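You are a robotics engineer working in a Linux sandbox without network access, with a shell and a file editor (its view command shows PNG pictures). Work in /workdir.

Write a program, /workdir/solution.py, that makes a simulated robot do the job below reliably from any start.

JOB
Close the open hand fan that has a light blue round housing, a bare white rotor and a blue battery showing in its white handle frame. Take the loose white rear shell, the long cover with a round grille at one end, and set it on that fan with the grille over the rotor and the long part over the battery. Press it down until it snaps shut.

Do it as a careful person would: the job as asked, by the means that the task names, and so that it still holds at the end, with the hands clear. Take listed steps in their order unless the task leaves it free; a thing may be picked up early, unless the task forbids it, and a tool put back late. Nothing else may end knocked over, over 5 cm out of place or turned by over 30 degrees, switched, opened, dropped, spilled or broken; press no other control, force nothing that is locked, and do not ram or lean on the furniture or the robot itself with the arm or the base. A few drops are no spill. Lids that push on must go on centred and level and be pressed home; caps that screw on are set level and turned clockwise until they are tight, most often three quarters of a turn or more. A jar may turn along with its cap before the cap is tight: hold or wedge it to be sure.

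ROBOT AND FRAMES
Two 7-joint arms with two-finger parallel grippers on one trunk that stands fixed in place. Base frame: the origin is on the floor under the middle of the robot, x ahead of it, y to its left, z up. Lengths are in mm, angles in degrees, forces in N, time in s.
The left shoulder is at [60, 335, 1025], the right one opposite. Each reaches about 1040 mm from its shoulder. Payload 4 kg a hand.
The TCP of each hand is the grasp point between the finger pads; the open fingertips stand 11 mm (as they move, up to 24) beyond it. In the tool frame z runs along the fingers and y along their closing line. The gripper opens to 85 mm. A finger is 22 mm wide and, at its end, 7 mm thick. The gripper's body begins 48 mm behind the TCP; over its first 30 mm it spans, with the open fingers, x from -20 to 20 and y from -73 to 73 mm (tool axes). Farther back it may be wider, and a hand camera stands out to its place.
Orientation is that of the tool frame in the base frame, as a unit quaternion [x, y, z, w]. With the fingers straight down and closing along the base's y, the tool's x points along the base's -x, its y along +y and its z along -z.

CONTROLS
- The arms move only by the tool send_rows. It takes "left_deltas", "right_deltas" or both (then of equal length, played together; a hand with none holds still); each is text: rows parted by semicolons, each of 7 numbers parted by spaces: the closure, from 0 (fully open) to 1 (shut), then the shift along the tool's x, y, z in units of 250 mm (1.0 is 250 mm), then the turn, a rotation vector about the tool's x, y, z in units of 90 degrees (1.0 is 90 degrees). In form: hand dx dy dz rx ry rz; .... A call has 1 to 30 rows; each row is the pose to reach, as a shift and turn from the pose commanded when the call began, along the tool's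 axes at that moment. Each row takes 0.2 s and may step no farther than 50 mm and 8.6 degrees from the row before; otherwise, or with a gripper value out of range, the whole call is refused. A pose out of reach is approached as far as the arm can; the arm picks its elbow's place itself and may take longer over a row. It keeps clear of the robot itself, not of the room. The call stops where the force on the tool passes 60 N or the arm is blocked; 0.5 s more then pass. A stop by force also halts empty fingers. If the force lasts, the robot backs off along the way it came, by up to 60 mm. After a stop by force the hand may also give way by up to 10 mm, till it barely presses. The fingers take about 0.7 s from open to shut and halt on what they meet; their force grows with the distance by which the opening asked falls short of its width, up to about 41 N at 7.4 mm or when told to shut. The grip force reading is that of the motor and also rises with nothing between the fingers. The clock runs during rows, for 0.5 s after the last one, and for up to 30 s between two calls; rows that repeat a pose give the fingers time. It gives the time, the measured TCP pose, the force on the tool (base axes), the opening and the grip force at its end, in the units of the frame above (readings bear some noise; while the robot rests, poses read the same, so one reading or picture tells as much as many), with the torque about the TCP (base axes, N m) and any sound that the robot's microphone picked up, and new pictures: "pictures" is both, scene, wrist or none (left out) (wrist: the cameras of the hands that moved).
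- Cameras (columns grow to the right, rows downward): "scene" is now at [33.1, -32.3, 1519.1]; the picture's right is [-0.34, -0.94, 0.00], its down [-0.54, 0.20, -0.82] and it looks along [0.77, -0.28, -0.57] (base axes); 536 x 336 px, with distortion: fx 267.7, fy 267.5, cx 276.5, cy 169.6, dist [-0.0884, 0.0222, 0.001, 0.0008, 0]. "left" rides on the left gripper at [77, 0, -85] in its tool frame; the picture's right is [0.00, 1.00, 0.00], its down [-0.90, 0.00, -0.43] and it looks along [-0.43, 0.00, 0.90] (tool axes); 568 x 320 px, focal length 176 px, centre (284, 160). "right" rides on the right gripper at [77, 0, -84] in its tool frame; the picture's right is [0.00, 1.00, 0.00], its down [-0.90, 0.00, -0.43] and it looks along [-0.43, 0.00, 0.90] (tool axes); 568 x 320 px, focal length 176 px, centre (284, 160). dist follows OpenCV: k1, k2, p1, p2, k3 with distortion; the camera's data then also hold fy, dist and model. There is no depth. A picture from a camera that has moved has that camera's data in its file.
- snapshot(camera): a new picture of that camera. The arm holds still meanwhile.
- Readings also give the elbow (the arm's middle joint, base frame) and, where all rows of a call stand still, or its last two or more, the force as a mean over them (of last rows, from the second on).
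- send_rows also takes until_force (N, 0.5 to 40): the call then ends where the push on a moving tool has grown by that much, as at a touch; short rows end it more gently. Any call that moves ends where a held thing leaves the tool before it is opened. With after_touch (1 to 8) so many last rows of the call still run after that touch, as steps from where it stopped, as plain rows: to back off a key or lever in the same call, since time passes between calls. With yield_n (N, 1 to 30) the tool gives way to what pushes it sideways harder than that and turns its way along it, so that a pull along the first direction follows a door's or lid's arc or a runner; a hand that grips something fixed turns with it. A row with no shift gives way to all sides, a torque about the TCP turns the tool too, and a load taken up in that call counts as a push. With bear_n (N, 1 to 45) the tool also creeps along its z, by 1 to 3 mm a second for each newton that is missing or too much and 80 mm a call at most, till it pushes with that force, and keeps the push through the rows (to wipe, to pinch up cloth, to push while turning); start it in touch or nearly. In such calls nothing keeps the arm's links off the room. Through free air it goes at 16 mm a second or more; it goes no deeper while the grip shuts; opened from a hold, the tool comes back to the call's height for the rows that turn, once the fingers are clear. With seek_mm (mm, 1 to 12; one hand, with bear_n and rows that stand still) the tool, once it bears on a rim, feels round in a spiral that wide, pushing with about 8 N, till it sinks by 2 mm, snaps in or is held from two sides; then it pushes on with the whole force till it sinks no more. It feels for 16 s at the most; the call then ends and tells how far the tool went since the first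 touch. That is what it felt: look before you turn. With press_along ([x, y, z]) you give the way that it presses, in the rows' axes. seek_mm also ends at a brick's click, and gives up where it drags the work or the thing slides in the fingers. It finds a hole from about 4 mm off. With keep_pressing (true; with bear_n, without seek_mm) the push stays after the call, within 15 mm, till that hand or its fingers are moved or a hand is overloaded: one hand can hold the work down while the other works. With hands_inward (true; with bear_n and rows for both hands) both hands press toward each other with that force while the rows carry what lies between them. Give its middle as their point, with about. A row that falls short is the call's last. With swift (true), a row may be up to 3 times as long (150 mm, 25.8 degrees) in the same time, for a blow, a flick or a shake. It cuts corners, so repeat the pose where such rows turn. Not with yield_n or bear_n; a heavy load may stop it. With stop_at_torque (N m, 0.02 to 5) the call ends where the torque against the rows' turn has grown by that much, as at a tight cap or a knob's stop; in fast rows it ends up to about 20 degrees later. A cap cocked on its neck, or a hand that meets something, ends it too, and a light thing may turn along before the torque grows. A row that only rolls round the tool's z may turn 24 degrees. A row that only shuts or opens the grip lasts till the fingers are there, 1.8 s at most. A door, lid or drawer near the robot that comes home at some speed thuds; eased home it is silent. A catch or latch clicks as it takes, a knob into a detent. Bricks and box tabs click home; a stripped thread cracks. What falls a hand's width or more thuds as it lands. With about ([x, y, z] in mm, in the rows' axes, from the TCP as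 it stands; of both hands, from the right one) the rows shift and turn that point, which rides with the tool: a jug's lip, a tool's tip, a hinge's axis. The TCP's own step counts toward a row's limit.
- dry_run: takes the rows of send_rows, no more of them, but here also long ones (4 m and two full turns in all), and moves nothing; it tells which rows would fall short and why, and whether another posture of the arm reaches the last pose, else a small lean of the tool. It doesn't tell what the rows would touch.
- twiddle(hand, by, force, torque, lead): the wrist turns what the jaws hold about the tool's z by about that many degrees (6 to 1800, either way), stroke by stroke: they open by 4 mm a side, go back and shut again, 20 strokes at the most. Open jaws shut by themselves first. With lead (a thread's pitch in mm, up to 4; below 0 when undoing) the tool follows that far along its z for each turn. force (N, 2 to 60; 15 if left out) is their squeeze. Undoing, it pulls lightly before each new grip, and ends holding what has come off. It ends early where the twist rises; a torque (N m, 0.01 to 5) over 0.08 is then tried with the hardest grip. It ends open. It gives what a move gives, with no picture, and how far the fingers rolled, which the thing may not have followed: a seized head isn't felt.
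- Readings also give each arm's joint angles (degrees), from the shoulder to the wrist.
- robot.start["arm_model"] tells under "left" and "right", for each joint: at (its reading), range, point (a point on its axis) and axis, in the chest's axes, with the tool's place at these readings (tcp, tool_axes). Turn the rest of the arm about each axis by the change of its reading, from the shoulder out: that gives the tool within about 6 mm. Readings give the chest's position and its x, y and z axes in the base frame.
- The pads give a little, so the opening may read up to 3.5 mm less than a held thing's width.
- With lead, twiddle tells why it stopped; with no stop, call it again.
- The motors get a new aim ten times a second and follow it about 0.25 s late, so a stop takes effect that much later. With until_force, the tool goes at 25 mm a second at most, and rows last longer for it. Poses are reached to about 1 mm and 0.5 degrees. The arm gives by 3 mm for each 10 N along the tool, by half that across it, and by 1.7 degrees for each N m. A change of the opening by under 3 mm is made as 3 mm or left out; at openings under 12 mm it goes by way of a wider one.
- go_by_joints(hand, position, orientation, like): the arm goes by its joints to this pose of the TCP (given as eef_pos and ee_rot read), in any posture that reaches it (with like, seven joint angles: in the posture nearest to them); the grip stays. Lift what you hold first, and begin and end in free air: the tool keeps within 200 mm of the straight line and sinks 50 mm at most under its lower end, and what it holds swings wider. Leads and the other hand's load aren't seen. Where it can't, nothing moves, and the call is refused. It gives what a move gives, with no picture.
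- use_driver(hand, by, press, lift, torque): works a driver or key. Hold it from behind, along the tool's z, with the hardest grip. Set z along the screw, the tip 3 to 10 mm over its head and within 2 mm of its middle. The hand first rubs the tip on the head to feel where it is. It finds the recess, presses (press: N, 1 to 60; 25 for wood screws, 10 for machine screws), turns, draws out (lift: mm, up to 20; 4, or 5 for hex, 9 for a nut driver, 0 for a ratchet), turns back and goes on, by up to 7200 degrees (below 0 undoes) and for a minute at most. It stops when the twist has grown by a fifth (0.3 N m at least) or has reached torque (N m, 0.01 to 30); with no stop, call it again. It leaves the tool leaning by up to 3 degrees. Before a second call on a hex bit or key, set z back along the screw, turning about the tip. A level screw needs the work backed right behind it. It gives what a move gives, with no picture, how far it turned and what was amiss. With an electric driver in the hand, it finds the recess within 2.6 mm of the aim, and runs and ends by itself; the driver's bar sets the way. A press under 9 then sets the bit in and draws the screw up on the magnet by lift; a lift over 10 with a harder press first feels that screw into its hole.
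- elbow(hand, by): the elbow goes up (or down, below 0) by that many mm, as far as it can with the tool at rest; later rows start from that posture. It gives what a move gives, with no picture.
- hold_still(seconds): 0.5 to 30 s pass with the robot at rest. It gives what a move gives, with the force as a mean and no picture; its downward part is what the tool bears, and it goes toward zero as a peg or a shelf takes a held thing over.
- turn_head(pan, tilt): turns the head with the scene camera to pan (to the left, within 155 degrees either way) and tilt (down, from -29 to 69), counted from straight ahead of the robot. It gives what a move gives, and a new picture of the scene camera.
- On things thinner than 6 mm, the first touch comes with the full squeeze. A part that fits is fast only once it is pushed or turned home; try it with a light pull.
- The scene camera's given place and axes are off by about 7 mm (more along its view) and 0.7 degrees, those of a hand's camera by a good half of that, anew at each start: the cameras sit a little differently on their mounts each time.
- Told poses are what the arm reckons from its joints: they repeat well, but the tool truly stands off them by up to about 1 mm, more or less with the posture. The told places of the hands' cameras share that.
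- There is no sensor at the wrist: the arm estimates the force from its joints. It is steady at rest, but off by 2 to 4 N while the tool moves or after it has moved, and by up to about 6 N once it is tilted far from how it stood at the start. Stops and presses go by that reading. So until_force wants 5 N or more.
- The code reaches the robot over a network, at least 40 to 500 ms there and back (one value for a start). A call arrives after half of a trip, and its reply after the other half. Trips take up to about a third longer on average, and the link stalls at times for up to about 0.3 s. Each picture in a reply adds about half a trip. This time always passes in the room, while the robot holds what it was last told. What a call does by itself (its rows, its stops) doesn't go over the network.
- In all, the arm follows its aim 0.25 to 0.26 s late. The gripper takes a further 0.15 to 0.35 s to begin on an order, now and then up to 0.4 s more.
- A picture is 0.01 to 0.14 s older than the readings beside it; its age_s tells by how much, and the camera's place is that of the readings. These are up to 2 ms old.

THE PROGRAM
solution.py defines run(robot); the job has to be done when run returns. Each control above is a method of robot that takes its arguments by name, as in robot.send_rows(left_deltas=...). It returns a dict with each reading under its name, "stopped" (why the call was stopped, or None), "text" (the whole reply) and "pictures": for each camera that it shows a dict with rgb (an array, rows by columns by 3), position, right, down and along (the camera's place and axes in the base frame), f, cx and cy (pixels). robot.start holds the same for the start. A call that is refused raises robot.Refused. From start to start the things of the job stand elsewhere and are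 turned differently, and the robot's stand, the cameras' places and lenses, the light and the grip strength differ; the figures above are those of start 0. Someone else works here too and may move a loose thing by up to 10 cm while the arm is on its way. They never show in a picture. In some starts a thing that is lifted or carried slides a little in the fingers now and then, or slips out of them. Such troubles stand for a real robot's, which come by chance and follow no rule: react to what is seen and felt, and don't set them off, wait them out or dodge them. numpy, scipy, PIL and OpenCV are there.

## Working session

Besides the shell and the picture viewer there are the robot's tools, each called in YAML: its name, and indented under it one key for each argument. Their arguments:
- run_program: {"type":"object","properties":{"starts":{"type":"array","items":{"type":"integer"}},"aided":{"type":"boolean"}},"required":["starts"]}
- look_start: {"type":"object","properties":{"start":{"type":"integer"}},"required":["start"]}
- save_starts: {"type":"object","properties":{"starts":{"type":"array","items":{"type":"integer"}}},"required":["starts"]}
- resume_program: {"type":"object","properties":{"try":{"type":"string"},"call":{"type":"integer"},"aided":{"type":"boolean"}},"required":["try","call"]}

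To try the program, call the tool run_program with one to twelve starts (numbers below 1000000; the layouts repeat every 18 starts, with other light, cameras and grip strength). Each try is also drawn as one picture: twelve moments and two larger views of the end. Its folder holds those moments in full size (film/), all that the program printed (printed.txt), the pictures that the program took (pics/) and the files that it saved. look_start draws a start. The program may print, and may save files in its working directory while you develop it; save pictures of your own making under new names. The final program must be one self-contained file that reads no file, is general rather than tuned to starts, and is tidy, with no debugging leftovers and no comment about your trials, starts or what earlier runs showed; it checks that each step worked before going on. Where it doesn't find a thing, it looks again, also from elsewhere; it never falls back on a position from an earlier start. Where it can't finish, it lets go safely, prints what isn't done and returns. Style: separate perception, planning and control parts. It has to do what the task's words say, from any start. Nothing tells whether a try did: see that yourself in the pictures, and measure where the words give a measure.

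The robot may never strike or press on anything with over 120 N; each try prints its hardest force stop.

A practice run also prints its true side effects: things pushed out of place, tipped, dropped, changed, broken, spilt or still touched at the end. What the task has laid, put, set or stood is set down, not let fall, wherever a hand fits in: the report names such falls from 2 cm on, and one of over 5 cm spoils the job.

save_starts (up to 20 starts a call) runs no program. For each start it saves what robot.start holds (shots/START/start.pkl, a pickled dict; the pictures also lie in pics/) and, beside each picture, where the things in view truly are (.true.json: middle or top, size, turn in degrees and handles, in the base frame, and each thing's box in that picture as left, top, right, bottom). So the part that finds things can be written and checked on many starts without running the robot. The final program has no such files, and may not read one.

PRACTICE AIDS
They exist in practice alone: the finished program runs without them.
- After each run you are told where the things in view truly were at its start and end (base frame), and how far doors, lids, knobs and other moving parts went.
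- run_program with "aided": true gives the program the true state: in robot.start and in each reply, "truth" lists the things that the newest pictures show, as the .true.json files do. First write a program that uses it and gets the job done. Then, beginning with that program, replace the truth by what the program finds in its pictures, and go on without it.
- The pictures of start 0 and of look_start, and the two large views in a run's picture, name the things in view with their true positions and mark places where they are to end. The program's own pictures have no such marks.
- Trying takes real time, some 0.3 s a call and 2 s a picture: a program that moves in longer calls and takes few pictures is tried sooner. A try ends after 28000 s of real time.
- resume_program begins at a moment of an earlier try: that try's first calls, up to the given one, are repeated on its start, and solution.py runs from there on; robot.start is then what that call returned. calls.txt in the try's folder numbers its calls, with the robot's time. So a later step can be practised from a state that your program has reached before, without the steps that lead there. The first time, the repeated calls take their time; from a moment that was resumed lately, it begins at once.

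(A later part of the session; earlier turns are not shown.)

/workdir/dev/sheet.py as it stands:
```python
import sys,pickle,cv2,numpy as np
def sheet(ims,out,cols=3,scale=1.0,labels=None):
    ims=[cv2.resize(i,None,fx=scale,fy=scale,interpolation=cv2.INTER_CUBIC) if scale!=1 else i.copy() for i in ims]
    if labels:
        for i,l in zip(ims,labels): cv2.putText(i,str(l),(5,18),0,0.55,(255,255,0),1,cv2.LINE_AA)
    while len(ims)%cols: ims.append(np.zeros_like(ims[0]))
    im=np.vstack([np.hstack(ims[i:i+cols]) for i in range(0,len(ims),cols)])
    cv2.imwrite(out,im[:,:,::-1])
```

run_program:
  starts: [18,21,23,24,29,30]
  aided: true

```text
start 18: the program ran to its end; ended at 11 s after 8 calls; force stops 0; side effects: none; picture: runs/018_start18/film.png
truly, at the start (base frame, mm): handle frame middle [786.0, -122.0, 781.0], turned -88.0 degrees; rear shell middle [733.0, 70.0, 779.0], turned -90.0 degrees; battery cell middle [751.0, -123.0, 777.0], turned -88.0 degrees; driver lever middle [831.0, 253.0, 802.0], turned to -0.0 degrees (shut 0.0, open 7.0); packed fan box middle [813.0, -305.0, 799.0], turned -90.0 degrees; electric screwdriver middle [822.0, 250.0, 778.0], turned -71.0 degrees; box lid middle [813.0, -461.0, 881.0], turned to 100.0 degrees (shut 0.0, open 170.0); fan rotor middle [836.0, -120.0, 796.0], turned to 0.0 degrees (shut 0.0, open 360.0); empty fan box middle [813.0, -415.0, 799.0], turned -90.0 degrees
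truly, at the end (base frame, mm): handle frame middle [786.0, -122.0, 781.0], turned -88.0 degrees; rear shell middle [733.0, 70.0, 779.0], turned -90.0 degrees; square hanging loop middle [755.0, 584.0, 761.0], turned -156.0 degrees; driver lever middle [831.0, 253.0, 802.0], turned to -0.0 degrees (shut 0.0, open 7.0); battery cell middle [799.0, 593.0, 772.0], turned -27.0 degrees; electric screwdriver middle [822.0, 250.0, 778.0], turned -71.0 degrees; handle frame middle [815.0, 624.0, 771.0], turned -27.0 degrees; screw tray middle [912.0, 485.0, 773.0], turned -84.0 degrees; fan rotor middle [805.0, 723.0, 793.0], turned to 0.0 degrees (shut 0.0, open 360.0); cooling plate middle [760.0, 729.0, 762.0], turned -104.0 degrees; motor housing middle [805.0, 723.0, 773.0], turned -38.0 degrees; screw tray middle [931.0, 572.0, 773.0], turned -86.0 degrees; battery cell middle [751.0, -123.0, 777.0], turned -88.0 degrees; motor plug middle [793.0, -115.0, 784.0], turned -88.0 degrees; fan rotor middle [836.0, -120.0, 796.0], turned to 0.0 degrees (shut 0.0, open 360.0); round hanging loop middle [820.0, 811.0, 769.0], turned -70.0 degrees
truly, parts that move: driver lever turns from 0 (shut) to 7 (open) degrees: -0 at the start, -0 to -0 on the way, -0 at the end; box lid turns from 0 (shut) to 170 (open) degrees: 100 at the start, 100 to 100 on the way, 100 at the end; fan rotor turns from 0 (shut) to 360 (open) degrees: 0 at the start, 0 to 0 on the way, 0 at the end; charger switch turns from 0 (shut) to 20 (open) degrees: -0 at the start, -0 to -0 on the way, -0 at the end; top left small parts cabinet drawer slides from 0 (shut) to 125 (open) mm: 0 at the start, 0 to 0 on the way, 0 at the end; second left small parts cabinet drawer slides from 0 (shut) to 125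 (open) mm: 0 at the start, 0 to 0 on the way, 0 at the end; fan rotor turns from 0 (shut) to 360 (open) degrees: 0 at the start, 0 to 0 on the way, 0 at the end; fan rotor turns from 0 (shut) to 360 (open) degrees: 0 at the start, 0 to 0 on the way, 0 at the end
[0.18 0.5  0.37 0.24 0.18 0.09] [-0.6, 47.5, -51.8, 54.5, 43.0, 82.2, 140.3]
[-0.23 -0.7   0.36 -0.11  0.07  0.01] [2.4, 44.6, -41.3, 55.0, 34.7, 79.0, 144.1]
[-0.42 -0.07 -1.9  -0.01 -0.05 -0.16] [34.0, 60.0, -51.3, 28.2, 52.4, 77.2, 159.0]

start 21: the program ran to its end; ended at 13 s after 8 calls; force stops 0; side effects: none; picture: runs/018_start21/film.png
truly, at the start (base frame, mm): handle frame middle [786.0, -22.0, 781.0], turned -88.0 degrees; packed fan box middle [746.0, -205.0, 799.0], turned -90.0 degrees; battery cell middle [751.0, -23.0, 777.0], turned -88.0 degrees; box lid middle [746.0, -361.0, 881.0], turned to 100.0 degrees (shut 0.0, open 170.0); empty fan box middle [746.0, -315.0, 799.0], turned -90.0 degrees; fan rotor middle [836.0, -20.0, 796.0], turned to 0.0 degrees (shut 0.0, open 360.0); rear shell middle [733.0, 170.0, 779.0], turned -90.0 degrees; open hand fan middle [838.0, -20.0, 776.0], turned -88.0 degrees; driver lever middle [831.0, 353.0, 802.0], turned to -0.0 degrees (shut 0.0, open 7.0); electric screwdriver middle [822.0, 350.0, 778.0], turned -71.0 degrees; rubber stamp middle [906.0, -185.0, 798.0], turned -90.0 degrees
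truly, at the end (base frame, mm): handle frame middle [786.0, -22.0, 781.0], turned -88.0 degrees; rear shell middle [733.0, 170.0, 779.0], turned -90.0 degrees; driver lever middle [831.0, 353.0, 802.0], turned to -0.0 degrees (shut 0.0, open 7.0); electric screwdriver middle [822.0, 350.0, 778.0], turned -71.0 degrees; square hanging loop middle [755.0, 684.0, 761.0], turned -156.0 degrees; battery cell middle [751.0, -23.0, 777.0], turned -88.0 degrees; battery cell middle [799.0, 693.0, 772.0], turned -27.0 degrees; motor lead middle [802.0, -24.0, 787.0]; screw tray middle [912.0, 585.0, 773.0], turned -84.0 degrees; fan rotor middle [836.0, -20.0, 796.0], turned to 0.0 degrees (shut 0.0, open 360.0); handle frame middle [815.0, 724.0, 771.0], turned -27.0 degrees; open hand fan middle [838.0, -20.0, 776.0], turned -88.0 degrees; screw tray middle [931.0, 672.0, 773.0], turned -86.0 degrees; fan rotor middle [805.0, 823.0, 793.0], turned to 0.0 degrees (shut 0.0, open 360.0); cooling plate middle [760.0, 829.0, 762.0], turned -104.0 degrees; motor housing middle [805.0, 823.0, 773.0], turned -38.0 degrees
truly, parts that move: box lid turns from 0 (shut) to 170 (open) degrees: 100 at the start, 100 to 100 on the way, 100 at the end; fan rotor turns from 0 (shut) to 360 (open) degrees: 0 at the start, 0 to 0 on the way, 0 at the end; driver lever turns from 0 (shut) to 7 (open) degrees: -0 at the start, -0 to -0 on the way, -0 at the end; charger switch turns from 0 (shut) to 20 (open) degrees: -0 at the start, -0 to -0 on the way, -0 at the end; top left small parts cabinet drawer slides from 0 (shut) to 125 (open) mm: 0 at the start, 0 to 0 on the way, 0 at the end; second left small parts cabinet drawer slides from 0 (shut) to 125 (open) mm: 0 at the start, 0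 to 0 on the way, 0 at the end; top second small parts cabinet drawer slides from 0 (shut) to 125 (open) mm: 0 at the start, 0 to 0 on the way, 0 at the end; third left small parts cabinet drawer slides from 0 (shut) to 125 (open) mm: 0 at the start, 0 to 0 on the way, 0 at the end
[-0.82  0.1  -0.03  0.09 -0.05 -0.24] [4.5, 43.1, -34.9, 55.2, 29.7, 77.4, 146.7]
[-0.    0.    0.   -0.01  0.18 -0.11] [-1.3, 48.0, -53.6, 54.7, 44.3, 82.6, 139.7]
[ 0.1   0.15 -0.71  0.12 -0.06  0.41] [36.4, 58.0, -36.6, 28.0, 38.6, 74.9, 161.3]

start 23: the program ran to its end; ended at 11 s after 8 calls; force stops 0; side effects: none; picture: runs/018_start23/film.png
truly, at the start (base frame, mm): handle frame middle [786.0, -72.0, 781.0], turned -88.0 degrees; rear shell middle [733.0, 120.0, 779.0], turned -90.0 degrees; battery cell middle [751.0, -73.0, 777.0], turned -88.0 degrees; driver lever middle [831.0, 303.0, 802.0], turned to -0.0 degrees (shut 0.0, open 7.0); packed fan box middle [775.0, -209.0, 799.0], turned -90.0 degrees; electric screwdriver middle [822.0, 300.0, 778.0], turned -71.0 degrees; box lid middle [775.0, -365.0, 881.0], turned to 100.0 degrees (shut 0.0, open 170.0)
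truly, at the end (base frame, mm): handle frame middle [786.0, -72.0, 781.0], turned -88.0 degrees; rear shell middle [733.0, 120.0, 779.0], turned -90.0 degrees; driver lever middle [831.0, 303.0, 802.0], turned to -0.0 degrees (shut 0.0, open 7.0); square hanging loop middle [755.0, 634.0, 761.0], turned -156.0 degrees; electric screwdriver middle [822.0, 300.0, 778.0], turned -71.0 degrees; battery cell middle [799.0, 643.0, 772.0], turned -27.0 degrees; handle frame middle [815.0, 674.0, 771.0], turned -27.0 degrees; screw tray middle [912.0, 535.0, 773.0], turned -84.0 degrees; battery cell middle [751.0, -73.0, 777.0], turned -88.0 degrees; motor plug middle [793.0, -65.0, 784.0], turned -88.0 degrees; motor lead middle [802.0, -74.0, 787.0]; screw tray middle [931.0, 622.0, 773.0], turned -86.0 degrees; fan rotor middle [805.0, 773.0, 793.0], turned to 0.0 degrees (shut 0.0, open 360.0); fan rotor middle [836.0, -70.0, 796.0], turned to 0.0 degrees (shut 0.0, open 360.0); cooling plate middle [760.0, 779.0, 762.0], turned -104.0 degrees; motor housing middle [805.0, 773.0, 773.0], turned -38.0 degrees
truly, parts that move: driver lever turns from 0 (shut) to 7 (open) degrees: -0 at the start, -0 to -0 on the way, -0 at the end; box lid turns from 0 (shut) to 170 (open) degrees: 100 at the start, 100 to 100 on the way, 100 at the end; fan rotor turns from 0 (shut) to 360 (open) degrees: 0 at the start, 0 to 0 on the way, 0 at the end; charger switch turns from 0 (shut) to 20 (open) degrees: -0 at the start, -0 to -0 on the way, -0 at the end; top second small parts cabinet drawer slides from 0 (shut) to 125 (open) mm: 0 at the start, 0 to 0 on the way, 0 at the end; top left small parts cabinet drawer slides from 0 (shut) to 125 (open) mm: 0 at the start, 0 to 0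 on the way, 0 at the end; second left small parts cabinet drawer slides from 0 (shut) to 125 (open) mm: 0 at the start, 0 to 0 on the way, 0 at the end; fan rotor turns from 0 (shut) to 360 (open) degrees: 0 at the start, 0 to 0 on the way, 0 at the end
[-0.02  0.3  -0.1  -0.02  0.41 -0.23] [5.7, 42.7, -31.8, 54.8, 27.1, 77.3, 148.2]
[0.66 0.1  0.68 0.   0.29 0.  ] [3.2, 44.0, -38.5, 55.2, 32.3, 78.3, 145.2]
[-0.37 -1.2   0.39  0.47 -0.42  0.33] [36.6, 57.2, -34.0, 29.4, 36.7, 73.4, 161.2]

start 24: the program ran to its end; ended at 15 s after 8 calls; force stops 0; side effects: none; picture: runs/018_start24/film.png
truly, at the start (base frame, mm): handle frame middle [786.0, -72.0, 781.0], turned -88.0 degrees; packed fan box middle [815.0, -255.0, 799.0], turned -90.0 degrees; battery cell middle [751.0, -73.0, 777.0], turned -88.0 degrees; box lid middle [815.0, -411.0, 881.0], turned to 100.0 degrees (shut 0.0, open 170.0); rear shell middle [733.0, 120.0, 779.0], turned -90.0 degrees; empty fan box middle [815.0, -365.0, 799.0], turned -90.0 degrees; driver lever middle [831.0, 303.0, 802.0], turned to -0.0 degrees (shut 0.0, open 7.0); electric screwdriver middle [822.0, 300.0, 778.0], turned -71.0 degrees; wiping cloth middle [741.0, -513.0, 763.0], its own corners [[663.0, -439.0, 767.0], [669.0, -586.0, 763.0], [816.0, -584.0, 764.0], [810.0, -436.0, 763.0]], 100% lying open; fan rotor middle [836.0, -70.0, 796.0], turned to 0.0 degrees (shut 0.0, open 360.0)
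truly, at the end (base frame, mm): handle frame middle [786.0, -72.0, 781.0], turned -88.0 degrees; rear shell middle [733.0, 120.0, 779.0], turned -90.0 degrees; driver lever middle [831.0, 303.0, 802.0], turned to -0.0 degrees (shut 0.0, open 7.0); square hanging loop middle [755.0, 634.0, 761.0], turned -156.0 degrees; electric screwdriver middle [822.0, 300.0, 778.0], turned -71.0 degrees; battery cell middle [799.0, 643.0, 772.0], turned -27.0 degrees; handle frame middle [815.0, 674.0, 771.0], turned -27.0 degrees; screw tray middle [912.0, 535.0, 773.0], turned -84.0 degrees; battery cell middle [751.0, -73.0, 777.0], turned -88.0 degrees; motor plug middle [793.0, -65.0, 784.0], turned -88.0 degrees; screw tray middle [931.0, 622.0, 773.0], turned -86.0 degrees; fan rotor middle [805.0, 773.0, 793.0], turned to 0.0 degrees (shut 0.0, open 360.0); motor lead middle [802.0, -74.0, 787.0]; fan rotor middle [836.0, -70.0, 796.0], turned to 0.0 degrees (shut 0.0, open 360.0); cooling plate middle [760.0, 779.0, 762.0], turned -104.0 degrees; motor housing middle [805.0, 773.0, 773.0], turned -38.0 degrees
truly, parts that move: box lid turns from 0 (shut) to 170 (open) degrees: 100 at the start, 100 to 100 on the way, 100 at the end; driver lever turns from 0 (shut) to 7 (open) degrees: -0 at the start, -0 to -0 on the way, -0 at the end; fan rotor turns from 0 (shut) to 360 (open) degrees: 0 at the start, 0 to 0 on the way, 0 at the end; charger switch turns from 0 (shut) to 20 (open) degrees: -0 at the start, -0 to -0 on the way, -0 at the end; top left small parts cabinet drawer slides from 0 (shut) to 125 (open) mm: 0 at the start, 0 to 0 on the way, 0 at the end; second left small parts cabinet drawer slides from 0 (shut) to 125 (open) mm: 0 at the start, 0 to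 0 on the way, 0 at the end; third left small parts cabinet drawer slides from 0 (shut) to 125 (open) mm: 0 at the start, 0 to 0 on the way, 0 at the end; fan rotor turns from 0 (shut) to 360 (open) degrees: 0 at the start, 0 to 0 on the way, 0 at the end
[ 0.41  0.5   0.01  0.23  0.18 -0.02] [-0.4, 47.1, -50.6, 54.7, 42.1, 81.7, 140.7]
[ 0.22 -0.2   0.57  0.11  0.18 -0.01] [10.6, 40.6, -19.2, 55.6, 17.7, 74.9, 152.7]
[ 0.1  -1.07 -0.71  0.   -0.31  0.06] [33.8, 59.6, -50.3, 29.2, 51.6, 76.4, 158.4]

start 29: the program ran to its end; ended at 11 s after 8 calls; force stops 0; side effects: none; picture: runs/018_start29/film.png
truly, at the start (base frame, mm): handle frame middle [786.0, -122.0, 781.0], turned -88.0 degrees; packed fan box middle [775.0, -275.0, 799.0], turned -90.0 degrees; battery cell middle [751.0, -123.0, 777.0], turned -88.0 degrees; rear shell middle [733.0, 70.0, 779.0], turned -90.0 degrees; box lid middle [775.0, -431.0, 881.0], turned to 100.0 degrees (shut 0.0, open 170.0); driver lever middle [831.0, 253.0, 802.0], turned to -0.0 degrees (shut 0.0, open 7.0); electric screwdriver middle [822.0, 250.0, 778.0], turned -71.0 degrees; empty fan box middle [775.0, -385.0, 799.0], turned -90.0 degrees; fan rotor middle [836.0, -120.0, 796.0], turned to 0.0 degrees (shut 0.0, open 360.0); open hand fan middle [838.0, -120.0, 776.0], turned -88.0 degrees
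truly, at the end (base frame, mm): handle frame middle [786.0, -122.0, 781.0], turned -88.0 degrees; rear shell middle [733.0, 70.0, 779.0], turned -90.0 degrees; square hanging loop middle [755.0, 584.0, 761.0], turned -156.0 degrees; driver lever middle [831.0, 253.0, 802.0], turned to -0.0 degrees (shut 0.0, open 7.0); battery cell middle [799.0, 593.0, 772.0], turned -27.0 degrees; electric screwdriver middle [822.0, 250.0, 778.0], turned -71.0 degrees; handle frame middle [815.0, 624.0, 771.0], turned -27.0 degrees; screw tray middle [912.0, 485.0, 773.0], turned -84.0 degrees; fan rotor middle [805.0, 723.0, 793.0], turned to 0.0 degrees (shut 0.0, open 360.0); cooling plate middle [760.0, 729.0, 762.0], turned -104.0 degrees; motor housing middle [805.0, 723.0, 773.0], turned -38.0 degrees; screw tray middle [931.0, 572.0, 773.0], turned -86.0 degrees; battery cell middle [751.0, -123.0, 777.0], turned -88.0 degrees; motor plug middle [793.0, -115.0, 784.0], turned -88.0 degrees; fan rotor middle [836.0, -120.0, 796.0], turned to 0.0 degrees (shut 0.0, open 360.0); round hanging loop middle [820.0, 811.0, 769.0], turned -70.0 degrees
truly, parts that move: box lid turns from 0 (shut) to 170 (open) degrees: 100 at the start, 100 to 100 on the way, 100 at the end; driver lever turns from 0 (shut) to 7 (open) degrees: -0 at the start, -0 to -0 on the way, -0 at the end; fan rotor turns from 0 (shut) to 360 (open) degrees: 0 at the start, 0 to 0 on the way, 0 at the end; charger switch turns from 0 (shut) to 20 (open) degrees: -0 at the start, -0 to -0 on the way, -0 at the end; top left small parts cabinet drawer slides from 0 (shut) to 125 (open) mm: 0 at the start, 0 to 0 on the way, 0 at the end; second left small parts cabinet drawer slides from 0 (shut) to 125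 (open) mm: 0 at the start, 0 to 0 on the way, 0 at the end; fan rotor turns from 0 (shut) to 360 (open) degrees: 0 at the start, 0 to 0 on the way, 0 at the end; fan rotor turns from 0 (shut) to 360 (open) degrees: 0 at the start, 0 to 0 on the way, 0 at the end
[-0.39  0.4   0.08  0.01  0.07  0.11] [0.8, 45.9, -46.3, 54.8, 38.5, 80.3, 142.3]
[-0.16  0.3   1.16  0.23  0.07 -0.02] [1.5, 45.0, -43.1, 55.2, 35.8, 79.1, 143.6]
[ 1.17  0.39 -0.88  0.01  0.04  0.06] [34.3, 59.3, -47.9, 28.9, 49.1, 76.2, 159.1]

start 30: the program ran to its end; ended at 12 s after 8 calls; force stops 0; side effects: none; picture: runs/018_start30/film.png
truly, at the start (base frame, mm): handle frame middle [736.0, -122.0, 781.0], turned -88.0 degrees; rear shell middle [683.0, 70.0, 779.0], turned -90.0 degrees; driver lever middle [781.0, 253.0, 802.0], turned to -0.0 degrees (shut 0.0, open 7.0); electric screwdriver middle [772.0, 250.0, 778.0], turned -71.0 degrees; packed fan box middle [682.0, -305.0, 799.0], turned -90.0 degrees; battery cell middle [701.0, -123.0, 777.0], turned -88.0 degrees; box lid middle [682.0, -461.0, 881.0], turned to 100.0 degrees (shut 0.0, open 170.0)
truly, at the end (base frame, mm): handle frame middle [736.0, -122.0, 781.0], turned -88.0 degrees; direction slide middle [722.0, 233.0, 799.0], slid to 0.0 (shut 0.0, open 6.0); driver lever middle [781.0, 253.0, 802.0], turned to -0.0 degrees (shut 0.0, open 7.0); rear shell middle [683.0, 70.0, 779.0], turned -90.0 degrees; electric screwdriver middle [772.0, 250.0, 778.0], turned -71.0 degrees; square hanging loop middle [705.0, 584.0, 761.0], turned -156.0 degrees; battery cell middle [749.0, 593.0, 772.0], turned -27.0 degrees; handle frame middle [765.0, 624.0, 771.0], turned -27.0 degrees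; screw tray middle [862.0, 485.0, 773.0], turned -84.0 degrees; fan rotor middle [755.0, 723.0, 793.0], turned to 0.0 degrees (shut 0.0, open 360.0); screw tray middle [881.0, 572.0, 773.0], turned -86.0 degrees; driver bit middle [877.0, 285.0, 778.0], turned to 0.0 degrees (shut 0.0, open 360.0); cooling plate middle [710.0, 729.0, 762.0], turned -104.0 degrees; motor housing middle [755.0, 723.0, 773.0], turned -38.0 degrees; battery cell middle [701.0, -123.0, 777.0], turned -88.0 degrees; fan rotor middle [786.0, -120.0, 796.0], turned to 0.0 degrees (shut 0.0, open 360.0)
truly, parts that move: driver lever turns from 0 (shut) to 7 (open) degrees: -0 at the start, -0 to -0 on the way, -0 at the end; box lid turns from 0 (shut) to 170 (open) degrees: 100 at the start, 100 to 100 on the way, 100 at the end; fan rotor turns from 0 (shut) to 360 (open) degrees: 0 at the start, 0 to 0 on the way, 0 at the end; top left small parts cabinet drawer slides from 0 (shut) to 125 (open) mm: 0 at the start, 0 to 0 on the way, 0 at the end; second left small parts cabinet drawer slides from 0 (shut) to 125 (open) mm: 0 at the start, 0 to 0 on the way, 0 at the end; third left small parts cabinet drawer slides from 0 (shut) to 125 (open) mm: 0 at the start, 0 to 0 on the way, 0 at the end; top second small parts cabinet drawer slides from 0 (shut) to 125 (open) mm: 0 at the start, 0 to 0 on the way, 0 at the end; direction slide slides from 0 (shut) to 6 (open) mm: 0 at the start, 0 to 0 on the way, 0 at the end
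[-0.15  0.3   0.24  0.13  0.18  0.1 ] [0.5, 46.3, -47.7, 54.7, 39.7, 80.9, 141.7]
[-0.17 -0.2   0.65  0.1  -0.06 -0.13] [1.1, 45.3, -44.7, 55.3, 37.2, 79.4, 142.8]
[ 0.73  0.02 -1.    0.12 -0.02 -0.08] [34.4, 59.4, -48.1, 28.6, 49.5, 76.4, 159.2]
```

```bash
cd /workdir/dev && cat > t5.py <<'E'
import pickle,numpy as np,sys
from sheet import sheet
ims=[];lab=[]
for s in (18,21,23,30):
    log=pickle.load(open(f'../runs/018_start{s}/log.pkl','rb'))[0]
    for i in (2,3,4): ims.append(log[i][2]['rgb']); lab.append(f'{s} {log[i][0]} {log[i][1]}')
sheet(ims,'a.png',3,1.0,lab)
E
python t5.py
```

```text
(no output)
```

View /workdir/dev/a.png

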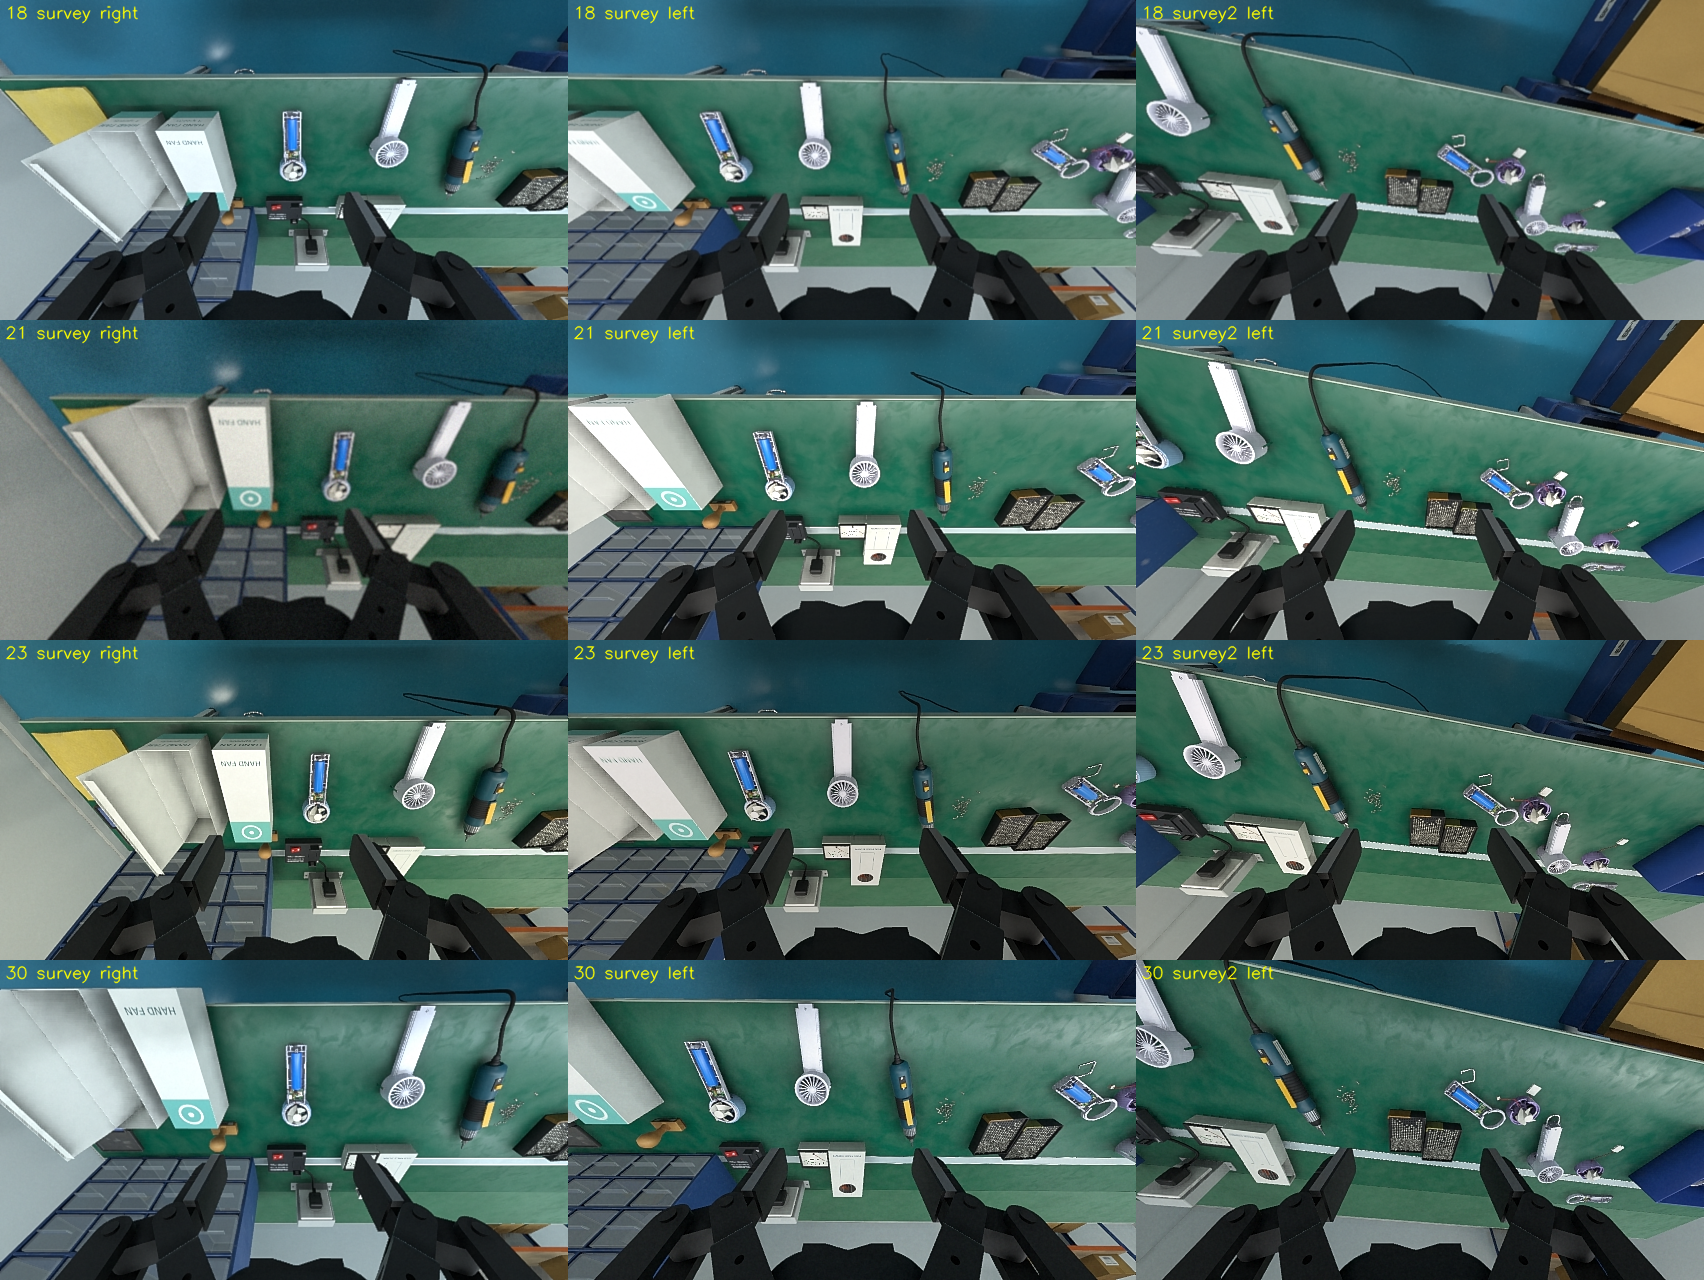

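```bash
cd /workdir && ls dev runs && cat dev/core.py
```

```text
dev:
a.png
b.png
bundle.pkl
bundle.py
core.py
ctl.py
dbg.py
exp10.py
exp11.py
exp3.py
exp4.py
exp5.py
exp6.py
exp7.py
exp8.py
exp9.py
explore1.py
explore2.py
geom.py
kin.py
lib.py
ov1.py
ov2.py
padtest.py
scenes0.png
scenes1.png
scenes2.png
sheet.py
t1.py
t2.py
t3.py
t4.py
t5.py

runs:
002_start1
003_start2
004_start2
005_start2
006_start2
007_start2
008_start2
009_start2
010_start2
011_start2
012_start2
013_start2
014_start2
015_start2
016_start2
017_start2
018_start18
018_start21
018_start23
018_start24
018_start29
018_start30
import itertools
from dataclasses import dataclass, field

import cv2
import numpy as np
from scipy.ndimage import gaussian_filter, map_coordinates
from scipy.spatial.transform import Rotation


# ---------------------------------------------------------------- geometry

def frame(shift=(0, 0, 0), turn=None):
    pose = np.eye(4)
    pose[:3, 3] = shift
    if turn is not None:
        pose[:3, :3] = turn.as_matrix()
    return pose


def shifted(x=0.0, y=0.0, z=0.0):
    return frame((x, y, z))


def turned(axis, degrees):
    return frame(turn=Rotation.from_euler(axis, degrees, degrees=True))


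def from_twist(twist):
    return frame(twist[:3], Rotation.from_rotvec(twist[3:6], degrees=True))


def to_twist(pose):
    return np.r_[pose[:3, 3], Rotation.from_matrix(pose[:3, :3]).as_rotvec(degrees=True)]


def inverse(pose):
    return np.linalg.inv(pose)


def carry(pose, points):
    return np.asarray(points, float) @ pose[:3, :3].T + pose[:3, 3]


def heading(pose):
    return np.degrees(np.arctan2(pose[1, 0], pose[0, 0]))


def arc(radius, z, first=0.0, last=360.0, count=49):
    angles = np.radians(np.linspace(first, last, count))
    return np.c_[radius * np.cos(angles), radius * np.sin(angles), np.full(count, z)]


def cylinder(radius, bottom, top):
    return np.vstack([arc(radius, z, count=65)[:-1] for z in (bottom, top)])


def bar(first_x, last_x, half_profile):
    return np.array([(x, side * y, z) for x in (first_x, last_x)
                     for y, z in half_profile for side in (1, -1)], float)


def line(start, end, count=20):
    return np.linspace(start, end, count)


@dataclass
class Shape:
    solids: list = field(default_factory=list)
    screens: list = field(default_factory=list)
    creases: list = field(default_factory=list)
    height: float = 0.0
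    tilt: float = 0.0

    def resting(self, x, y, bench, yaw):
        return shifted(x, y, bench + self.height) @ turned('z', yaw) @ turned('y', -self.tilt)


SHELL = Shape(
    solids=[np.vstack([cylinder(30.0, 32.9, 33.6), cylinder(29.3, 0.0, 1.0)]),
            bar(-124.3, -20, [(17, 0), (17, 7), (14.9, 9.5), (12.8, 12)]),
            bar(-130.2, -120, [(10.4, 0), (10.4, 12.3)])],
    screens=[bar(-3, 3, [(31.5, -15), (31.5, 14)])],
    height=13.6, tilt=6.25)
FAN = Shape(
    solids=[cylinder(29.35, -25.5, 0.0), cylinder(27.0, 0.0, 3.6),
            bar(-130.2, -20, [(17, 0), (17, -8.8), (11.5, -12.8)])],
    screens=[cylinder(21.0, 4, 17.4), bar(-127, -52, [(9, 0), (4, 9)])],
    creases=[arc(23.15, 3.6, 160, -160)],
    height=28.9, tilt=7.3)


def pad_shape(opening):
    inner, tip = opening / 2, 11.0
    edges = []
    for side in (1, -1):
        y = side * inner
        for edge in (line((-11, y, -20), (-11, y, 7)), line((-8, y, tip), (8, y, tip), 12),
                     line((11, y + side * 1.3, 8), (11, y + side * 1.3, -22))):
            edges.append(edge[::-side])
    return Shape(creases=edges)


class View:
    def __init__(self, picture, tool):
        self.rgb = picture['rgb'].astype(np.float32)
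        red, green, blue = np.moveaxis(self.rgb, 2, 0)
        self.luma = gaussian_filter(0.299 * red + 0.587 * green + 0.114 * blue, 0.5)
        self.greenness = gaussian_filter((green - 0.65 * red - 0.35 * blue) / (green + 15), 1.0)
        axes = np.column_stack([picture['right'], picture['down'], picture['along']])
        self.told_camera = frame(picture['position'], Rotation.from_matrix(axes))
        self.tool = tool
        self.focal = picture['f']
        self.centre = np.array([picture['cx'], picture['cy']]) - 0.5
        self.size = np.array(self.luma.shape[::-1])

    def project(self, points):
        return points[..., :2] / np.maximum(points[..., 2:], 1.0) * self.focal + self.centre

    def sample(self, image, pixels):
        return map_coordinates(image, [pixels[..., 1], pixels[..., 0]], order=1, mode='nearest')

    def shows(self, pixels, border=3):
        return np.all((pixels > border) & (pixels < self.size - 1 - border), axis=-1)


def within(hull, pixels, margin):
    sides = np.roll(hull, -1, axis=0) - hull
    normals = np.c_[sides[:, 1], -sides[:, 0]]
    normals /= np.linalg.norm(normals, axis=1)[:, None] + 1e-9
    return (pixels @ normals.T - np.sum(hull * normals, axis=1)).max(axis=1) < margin


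def hull_order(pixels):
    return cv2.convexHull(pixels.astype(np.float32), returnPoints=False)[:, 0]


def visible_edges(shape, view, in_camera, hidden=()):
    """Points on the shape's edges, their picture normals (bright to dark) and outline flags."""
    def project(points):
        return view.project(carry(in_camera, points))

    rims = [solid[hull_order(project(solid))] for solid in shape.solids]
    screens = [project(screen)[hull_order(project(screen))] for screen in shape.screens]
    chains = [(np.vstack([rim, rim[:1]]), [project(other) for other in rims if other is not rim])
              for rim in rims] + [(crease, []) for crease in shape.creases]
    points, normals, on_outline = [], [], []
    for index, (chain, others) in enumerate(chains):
        steps = np.diff(project(chain), axis=0)
        lengths = np.linalg.norm(steps, axis=1) + 1e-9
        run = np.r_[0, np.cumsum(lengths)]
        at = np.linspace(0, run[-1], int(np.clip(run[-1] / 2.5, 4, 400)) + 2)[1:-1]
        piece = np.searchsorted(run, at) - 1
        share = ((at - run[piece]) / lengths[piece])[:, None]
        found = chain[piece] * (1 - share) + chain[piece + 1] * share
        pixels = project(found)
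        keep = view.shows(pixels) & (carry(in_camera, found)[:, 2] > 20)
        for hull in others:
            keep &= ~within(hull, pixels, 0.3)
        for hull in screens:
            keep &= ~within(hull, pixels, 0.7)
        for hull in hidden:
            keep &= ~within(hull, pixels, 2.5)
        points.append(found[keep])
        normals.append((steps[piece, ::-1] * (1, -1) / lengths[piece, None])[keep])
        on_outline.append(np.full(keep.sum(), index < len(rims)))
    return np.vstack(points), np.vstack(normals), np.concatenate(on_outline)


def covered(solids, view, in_camera):
    """The picture regions that these solids cover."""
    regions = [view.project(carry(in_camera, solid)) for solid in solids]
    return [pixels[hull_order(pixels)] for pixels in regions]


def find_edges(view, pixels, normals, on_outline, reach):
    """Offsets along the normals to the nearest bright-to-dark steps, and which were found."""
    steps = np.arange(-reach - 1, reach + 1.01, 0.25)
    rays = pixels[:, None] + steps[None, :, None] * normals[:, None]
    across = normals[:, None, ::-1] * (0.7, -0.7)
    profile = sum(view.sample(view.luma, rays + k * across) for k in (-1, 0, 1)) / 3
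    drop, steps, rays = profile[:, :-4] - profile[:, 4:], steps[2:-2], rays[:, 2:-2]
    inner = view.sample(view.greenness, rays - 2.0 * normals[:, None])
    outer = view.sample(view.greenness, rays + 3.0 * normals[:, None])
    trust = np.where(on_outline[:, None], np.clip((outer - inner) / 0.1, 0, 1), 1.0)
    score = drop * trust * np.exp(-0.5 * (steps / reach) ** 2)
    rows, last = np.arange(len(pixels)), len(steps) - 3
    best = np.clip(score.argmax(axis=1), 2, last)
    for _ in range(3):
        climb = np.argmax([drop[rows, best + k] for k in (-1, 0, 1)], axis=0) - 1
        best = np.clip(best + climb, 2, last)
    before, peak, after = (drop[rows, best + k] for k in (-2, 0, 2))
    bend = np.minimum(before - 2 * peak + after, -1e-6)
    offsets = steps[best] + np.clip(0.25 * (before - after) / bend, -0.5, 0.5)
    return offsets, (score.max(axis=1) > 6) & (np.abs(offsets) < reach)


@dataclass
class Fit:
    pose: np.ndarray
    support: float
    count: int
    sigma: np.ndarray = None
    bloom: float = 0.0


def fit_shape(shape, guess, sights, spread, reaches=(8, 5, 3, 2, 2), prior=None):
    """Moves the pose until the shape's edges lie on those of the pictures."""
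    prior = guess if prior is None else prior
    state = np.r_[to_twist(inverse(prior) @ guess), 0.2]
    mean = np.r_[np.zeros(6), 0.2]
    stiffness = np.diag(1.0 / np.r_[spread, 0.15] ** 2)
    for reach in reaches:
        pose = prior @ from_twist(state)
        nudged = [prior @ from_twist(state + 0.01 * unit) for unit in np.eye(7)[:6]]
        slopes, misses, found = [], [], []
        for view, to_camera, hidden in sights:
            points, normals, on_outline = visible_edges(shape, view, to_camera @ pose, hidden)
            pixels = view.project(carry(to_camera @ pose, points))
            moves = [np.sum((view.project(carry(to_camera @ other, points)) - pixels) * normals,
                            axis=1) / 0.01 for other in nudged]
            offsets, ok = find_edges(view, pixels, normals, on_outline, reach)
            slopes.append(np.column_stack(moves + [np.ones(len(points))]))
            misses.append(offsets - state[6])
            found.append(ok)
        slopes, misses, found = np.vstack(slopes), np.concatenate(misses), np.concatenate(found)
        step = np.zeros(7)
        for softness in np.geomspace(reach / 2, reach / 7, 12):
            weights = found / (1 + ((slopes @ step - misses) / softness) ** 2) / 0.6 ** 2
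            normal = slopes.T @ (slopes * weights[:, None]) + stiffness
            step = np.linalg.solve(normal, slopes.T @ (weights * misses) + stiffness @ (mean - state))
        state += step
    close = found & (np.abs(slopes @ step - misses) < 0.7)
    return Fit(prior @ from_twist(state), close.sum() / max(len(close), 1), int(close.sum()),
               np.sqrt(np.diag(np.linalg.inv(normal))), state[6])


def calibrate(views, opening):
    """The tool's pose in the hand camera's frame, from the open finger pads."""
    pads = pad_shape(opening)
    told = inverse(views[0].told_camera) @ views[0].tool
    points, normals, _ = visible_edges(pads, views[0], told)
    grid = np.array(list(itertools.product(np.arange(-13.5, 14, 1.5), repeat=3)))
    pixels = views[0].project(carry(told, points)[None] + grid[:, None])
    shade = np.log(gaussian_filter(np.mean([view.luma for view in views], axis=0), 0.8) + 20)
    contrast = views[0].sample(shade, pixels - 1.2 * normals) - views[0].sample(shade, pixels + 1.2 * normals)
    guess = frame(grid[np.clip(contrast, 0, 0.35).mean(axis=1).argmax()]) @ told
    return fit_shape(pads, guess, [(view, np.eye(4), ()) for view in views],
                     (6, 6, 6, 0.15, 0.15, 0.15), (3, 2, 2), prior=told)
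```

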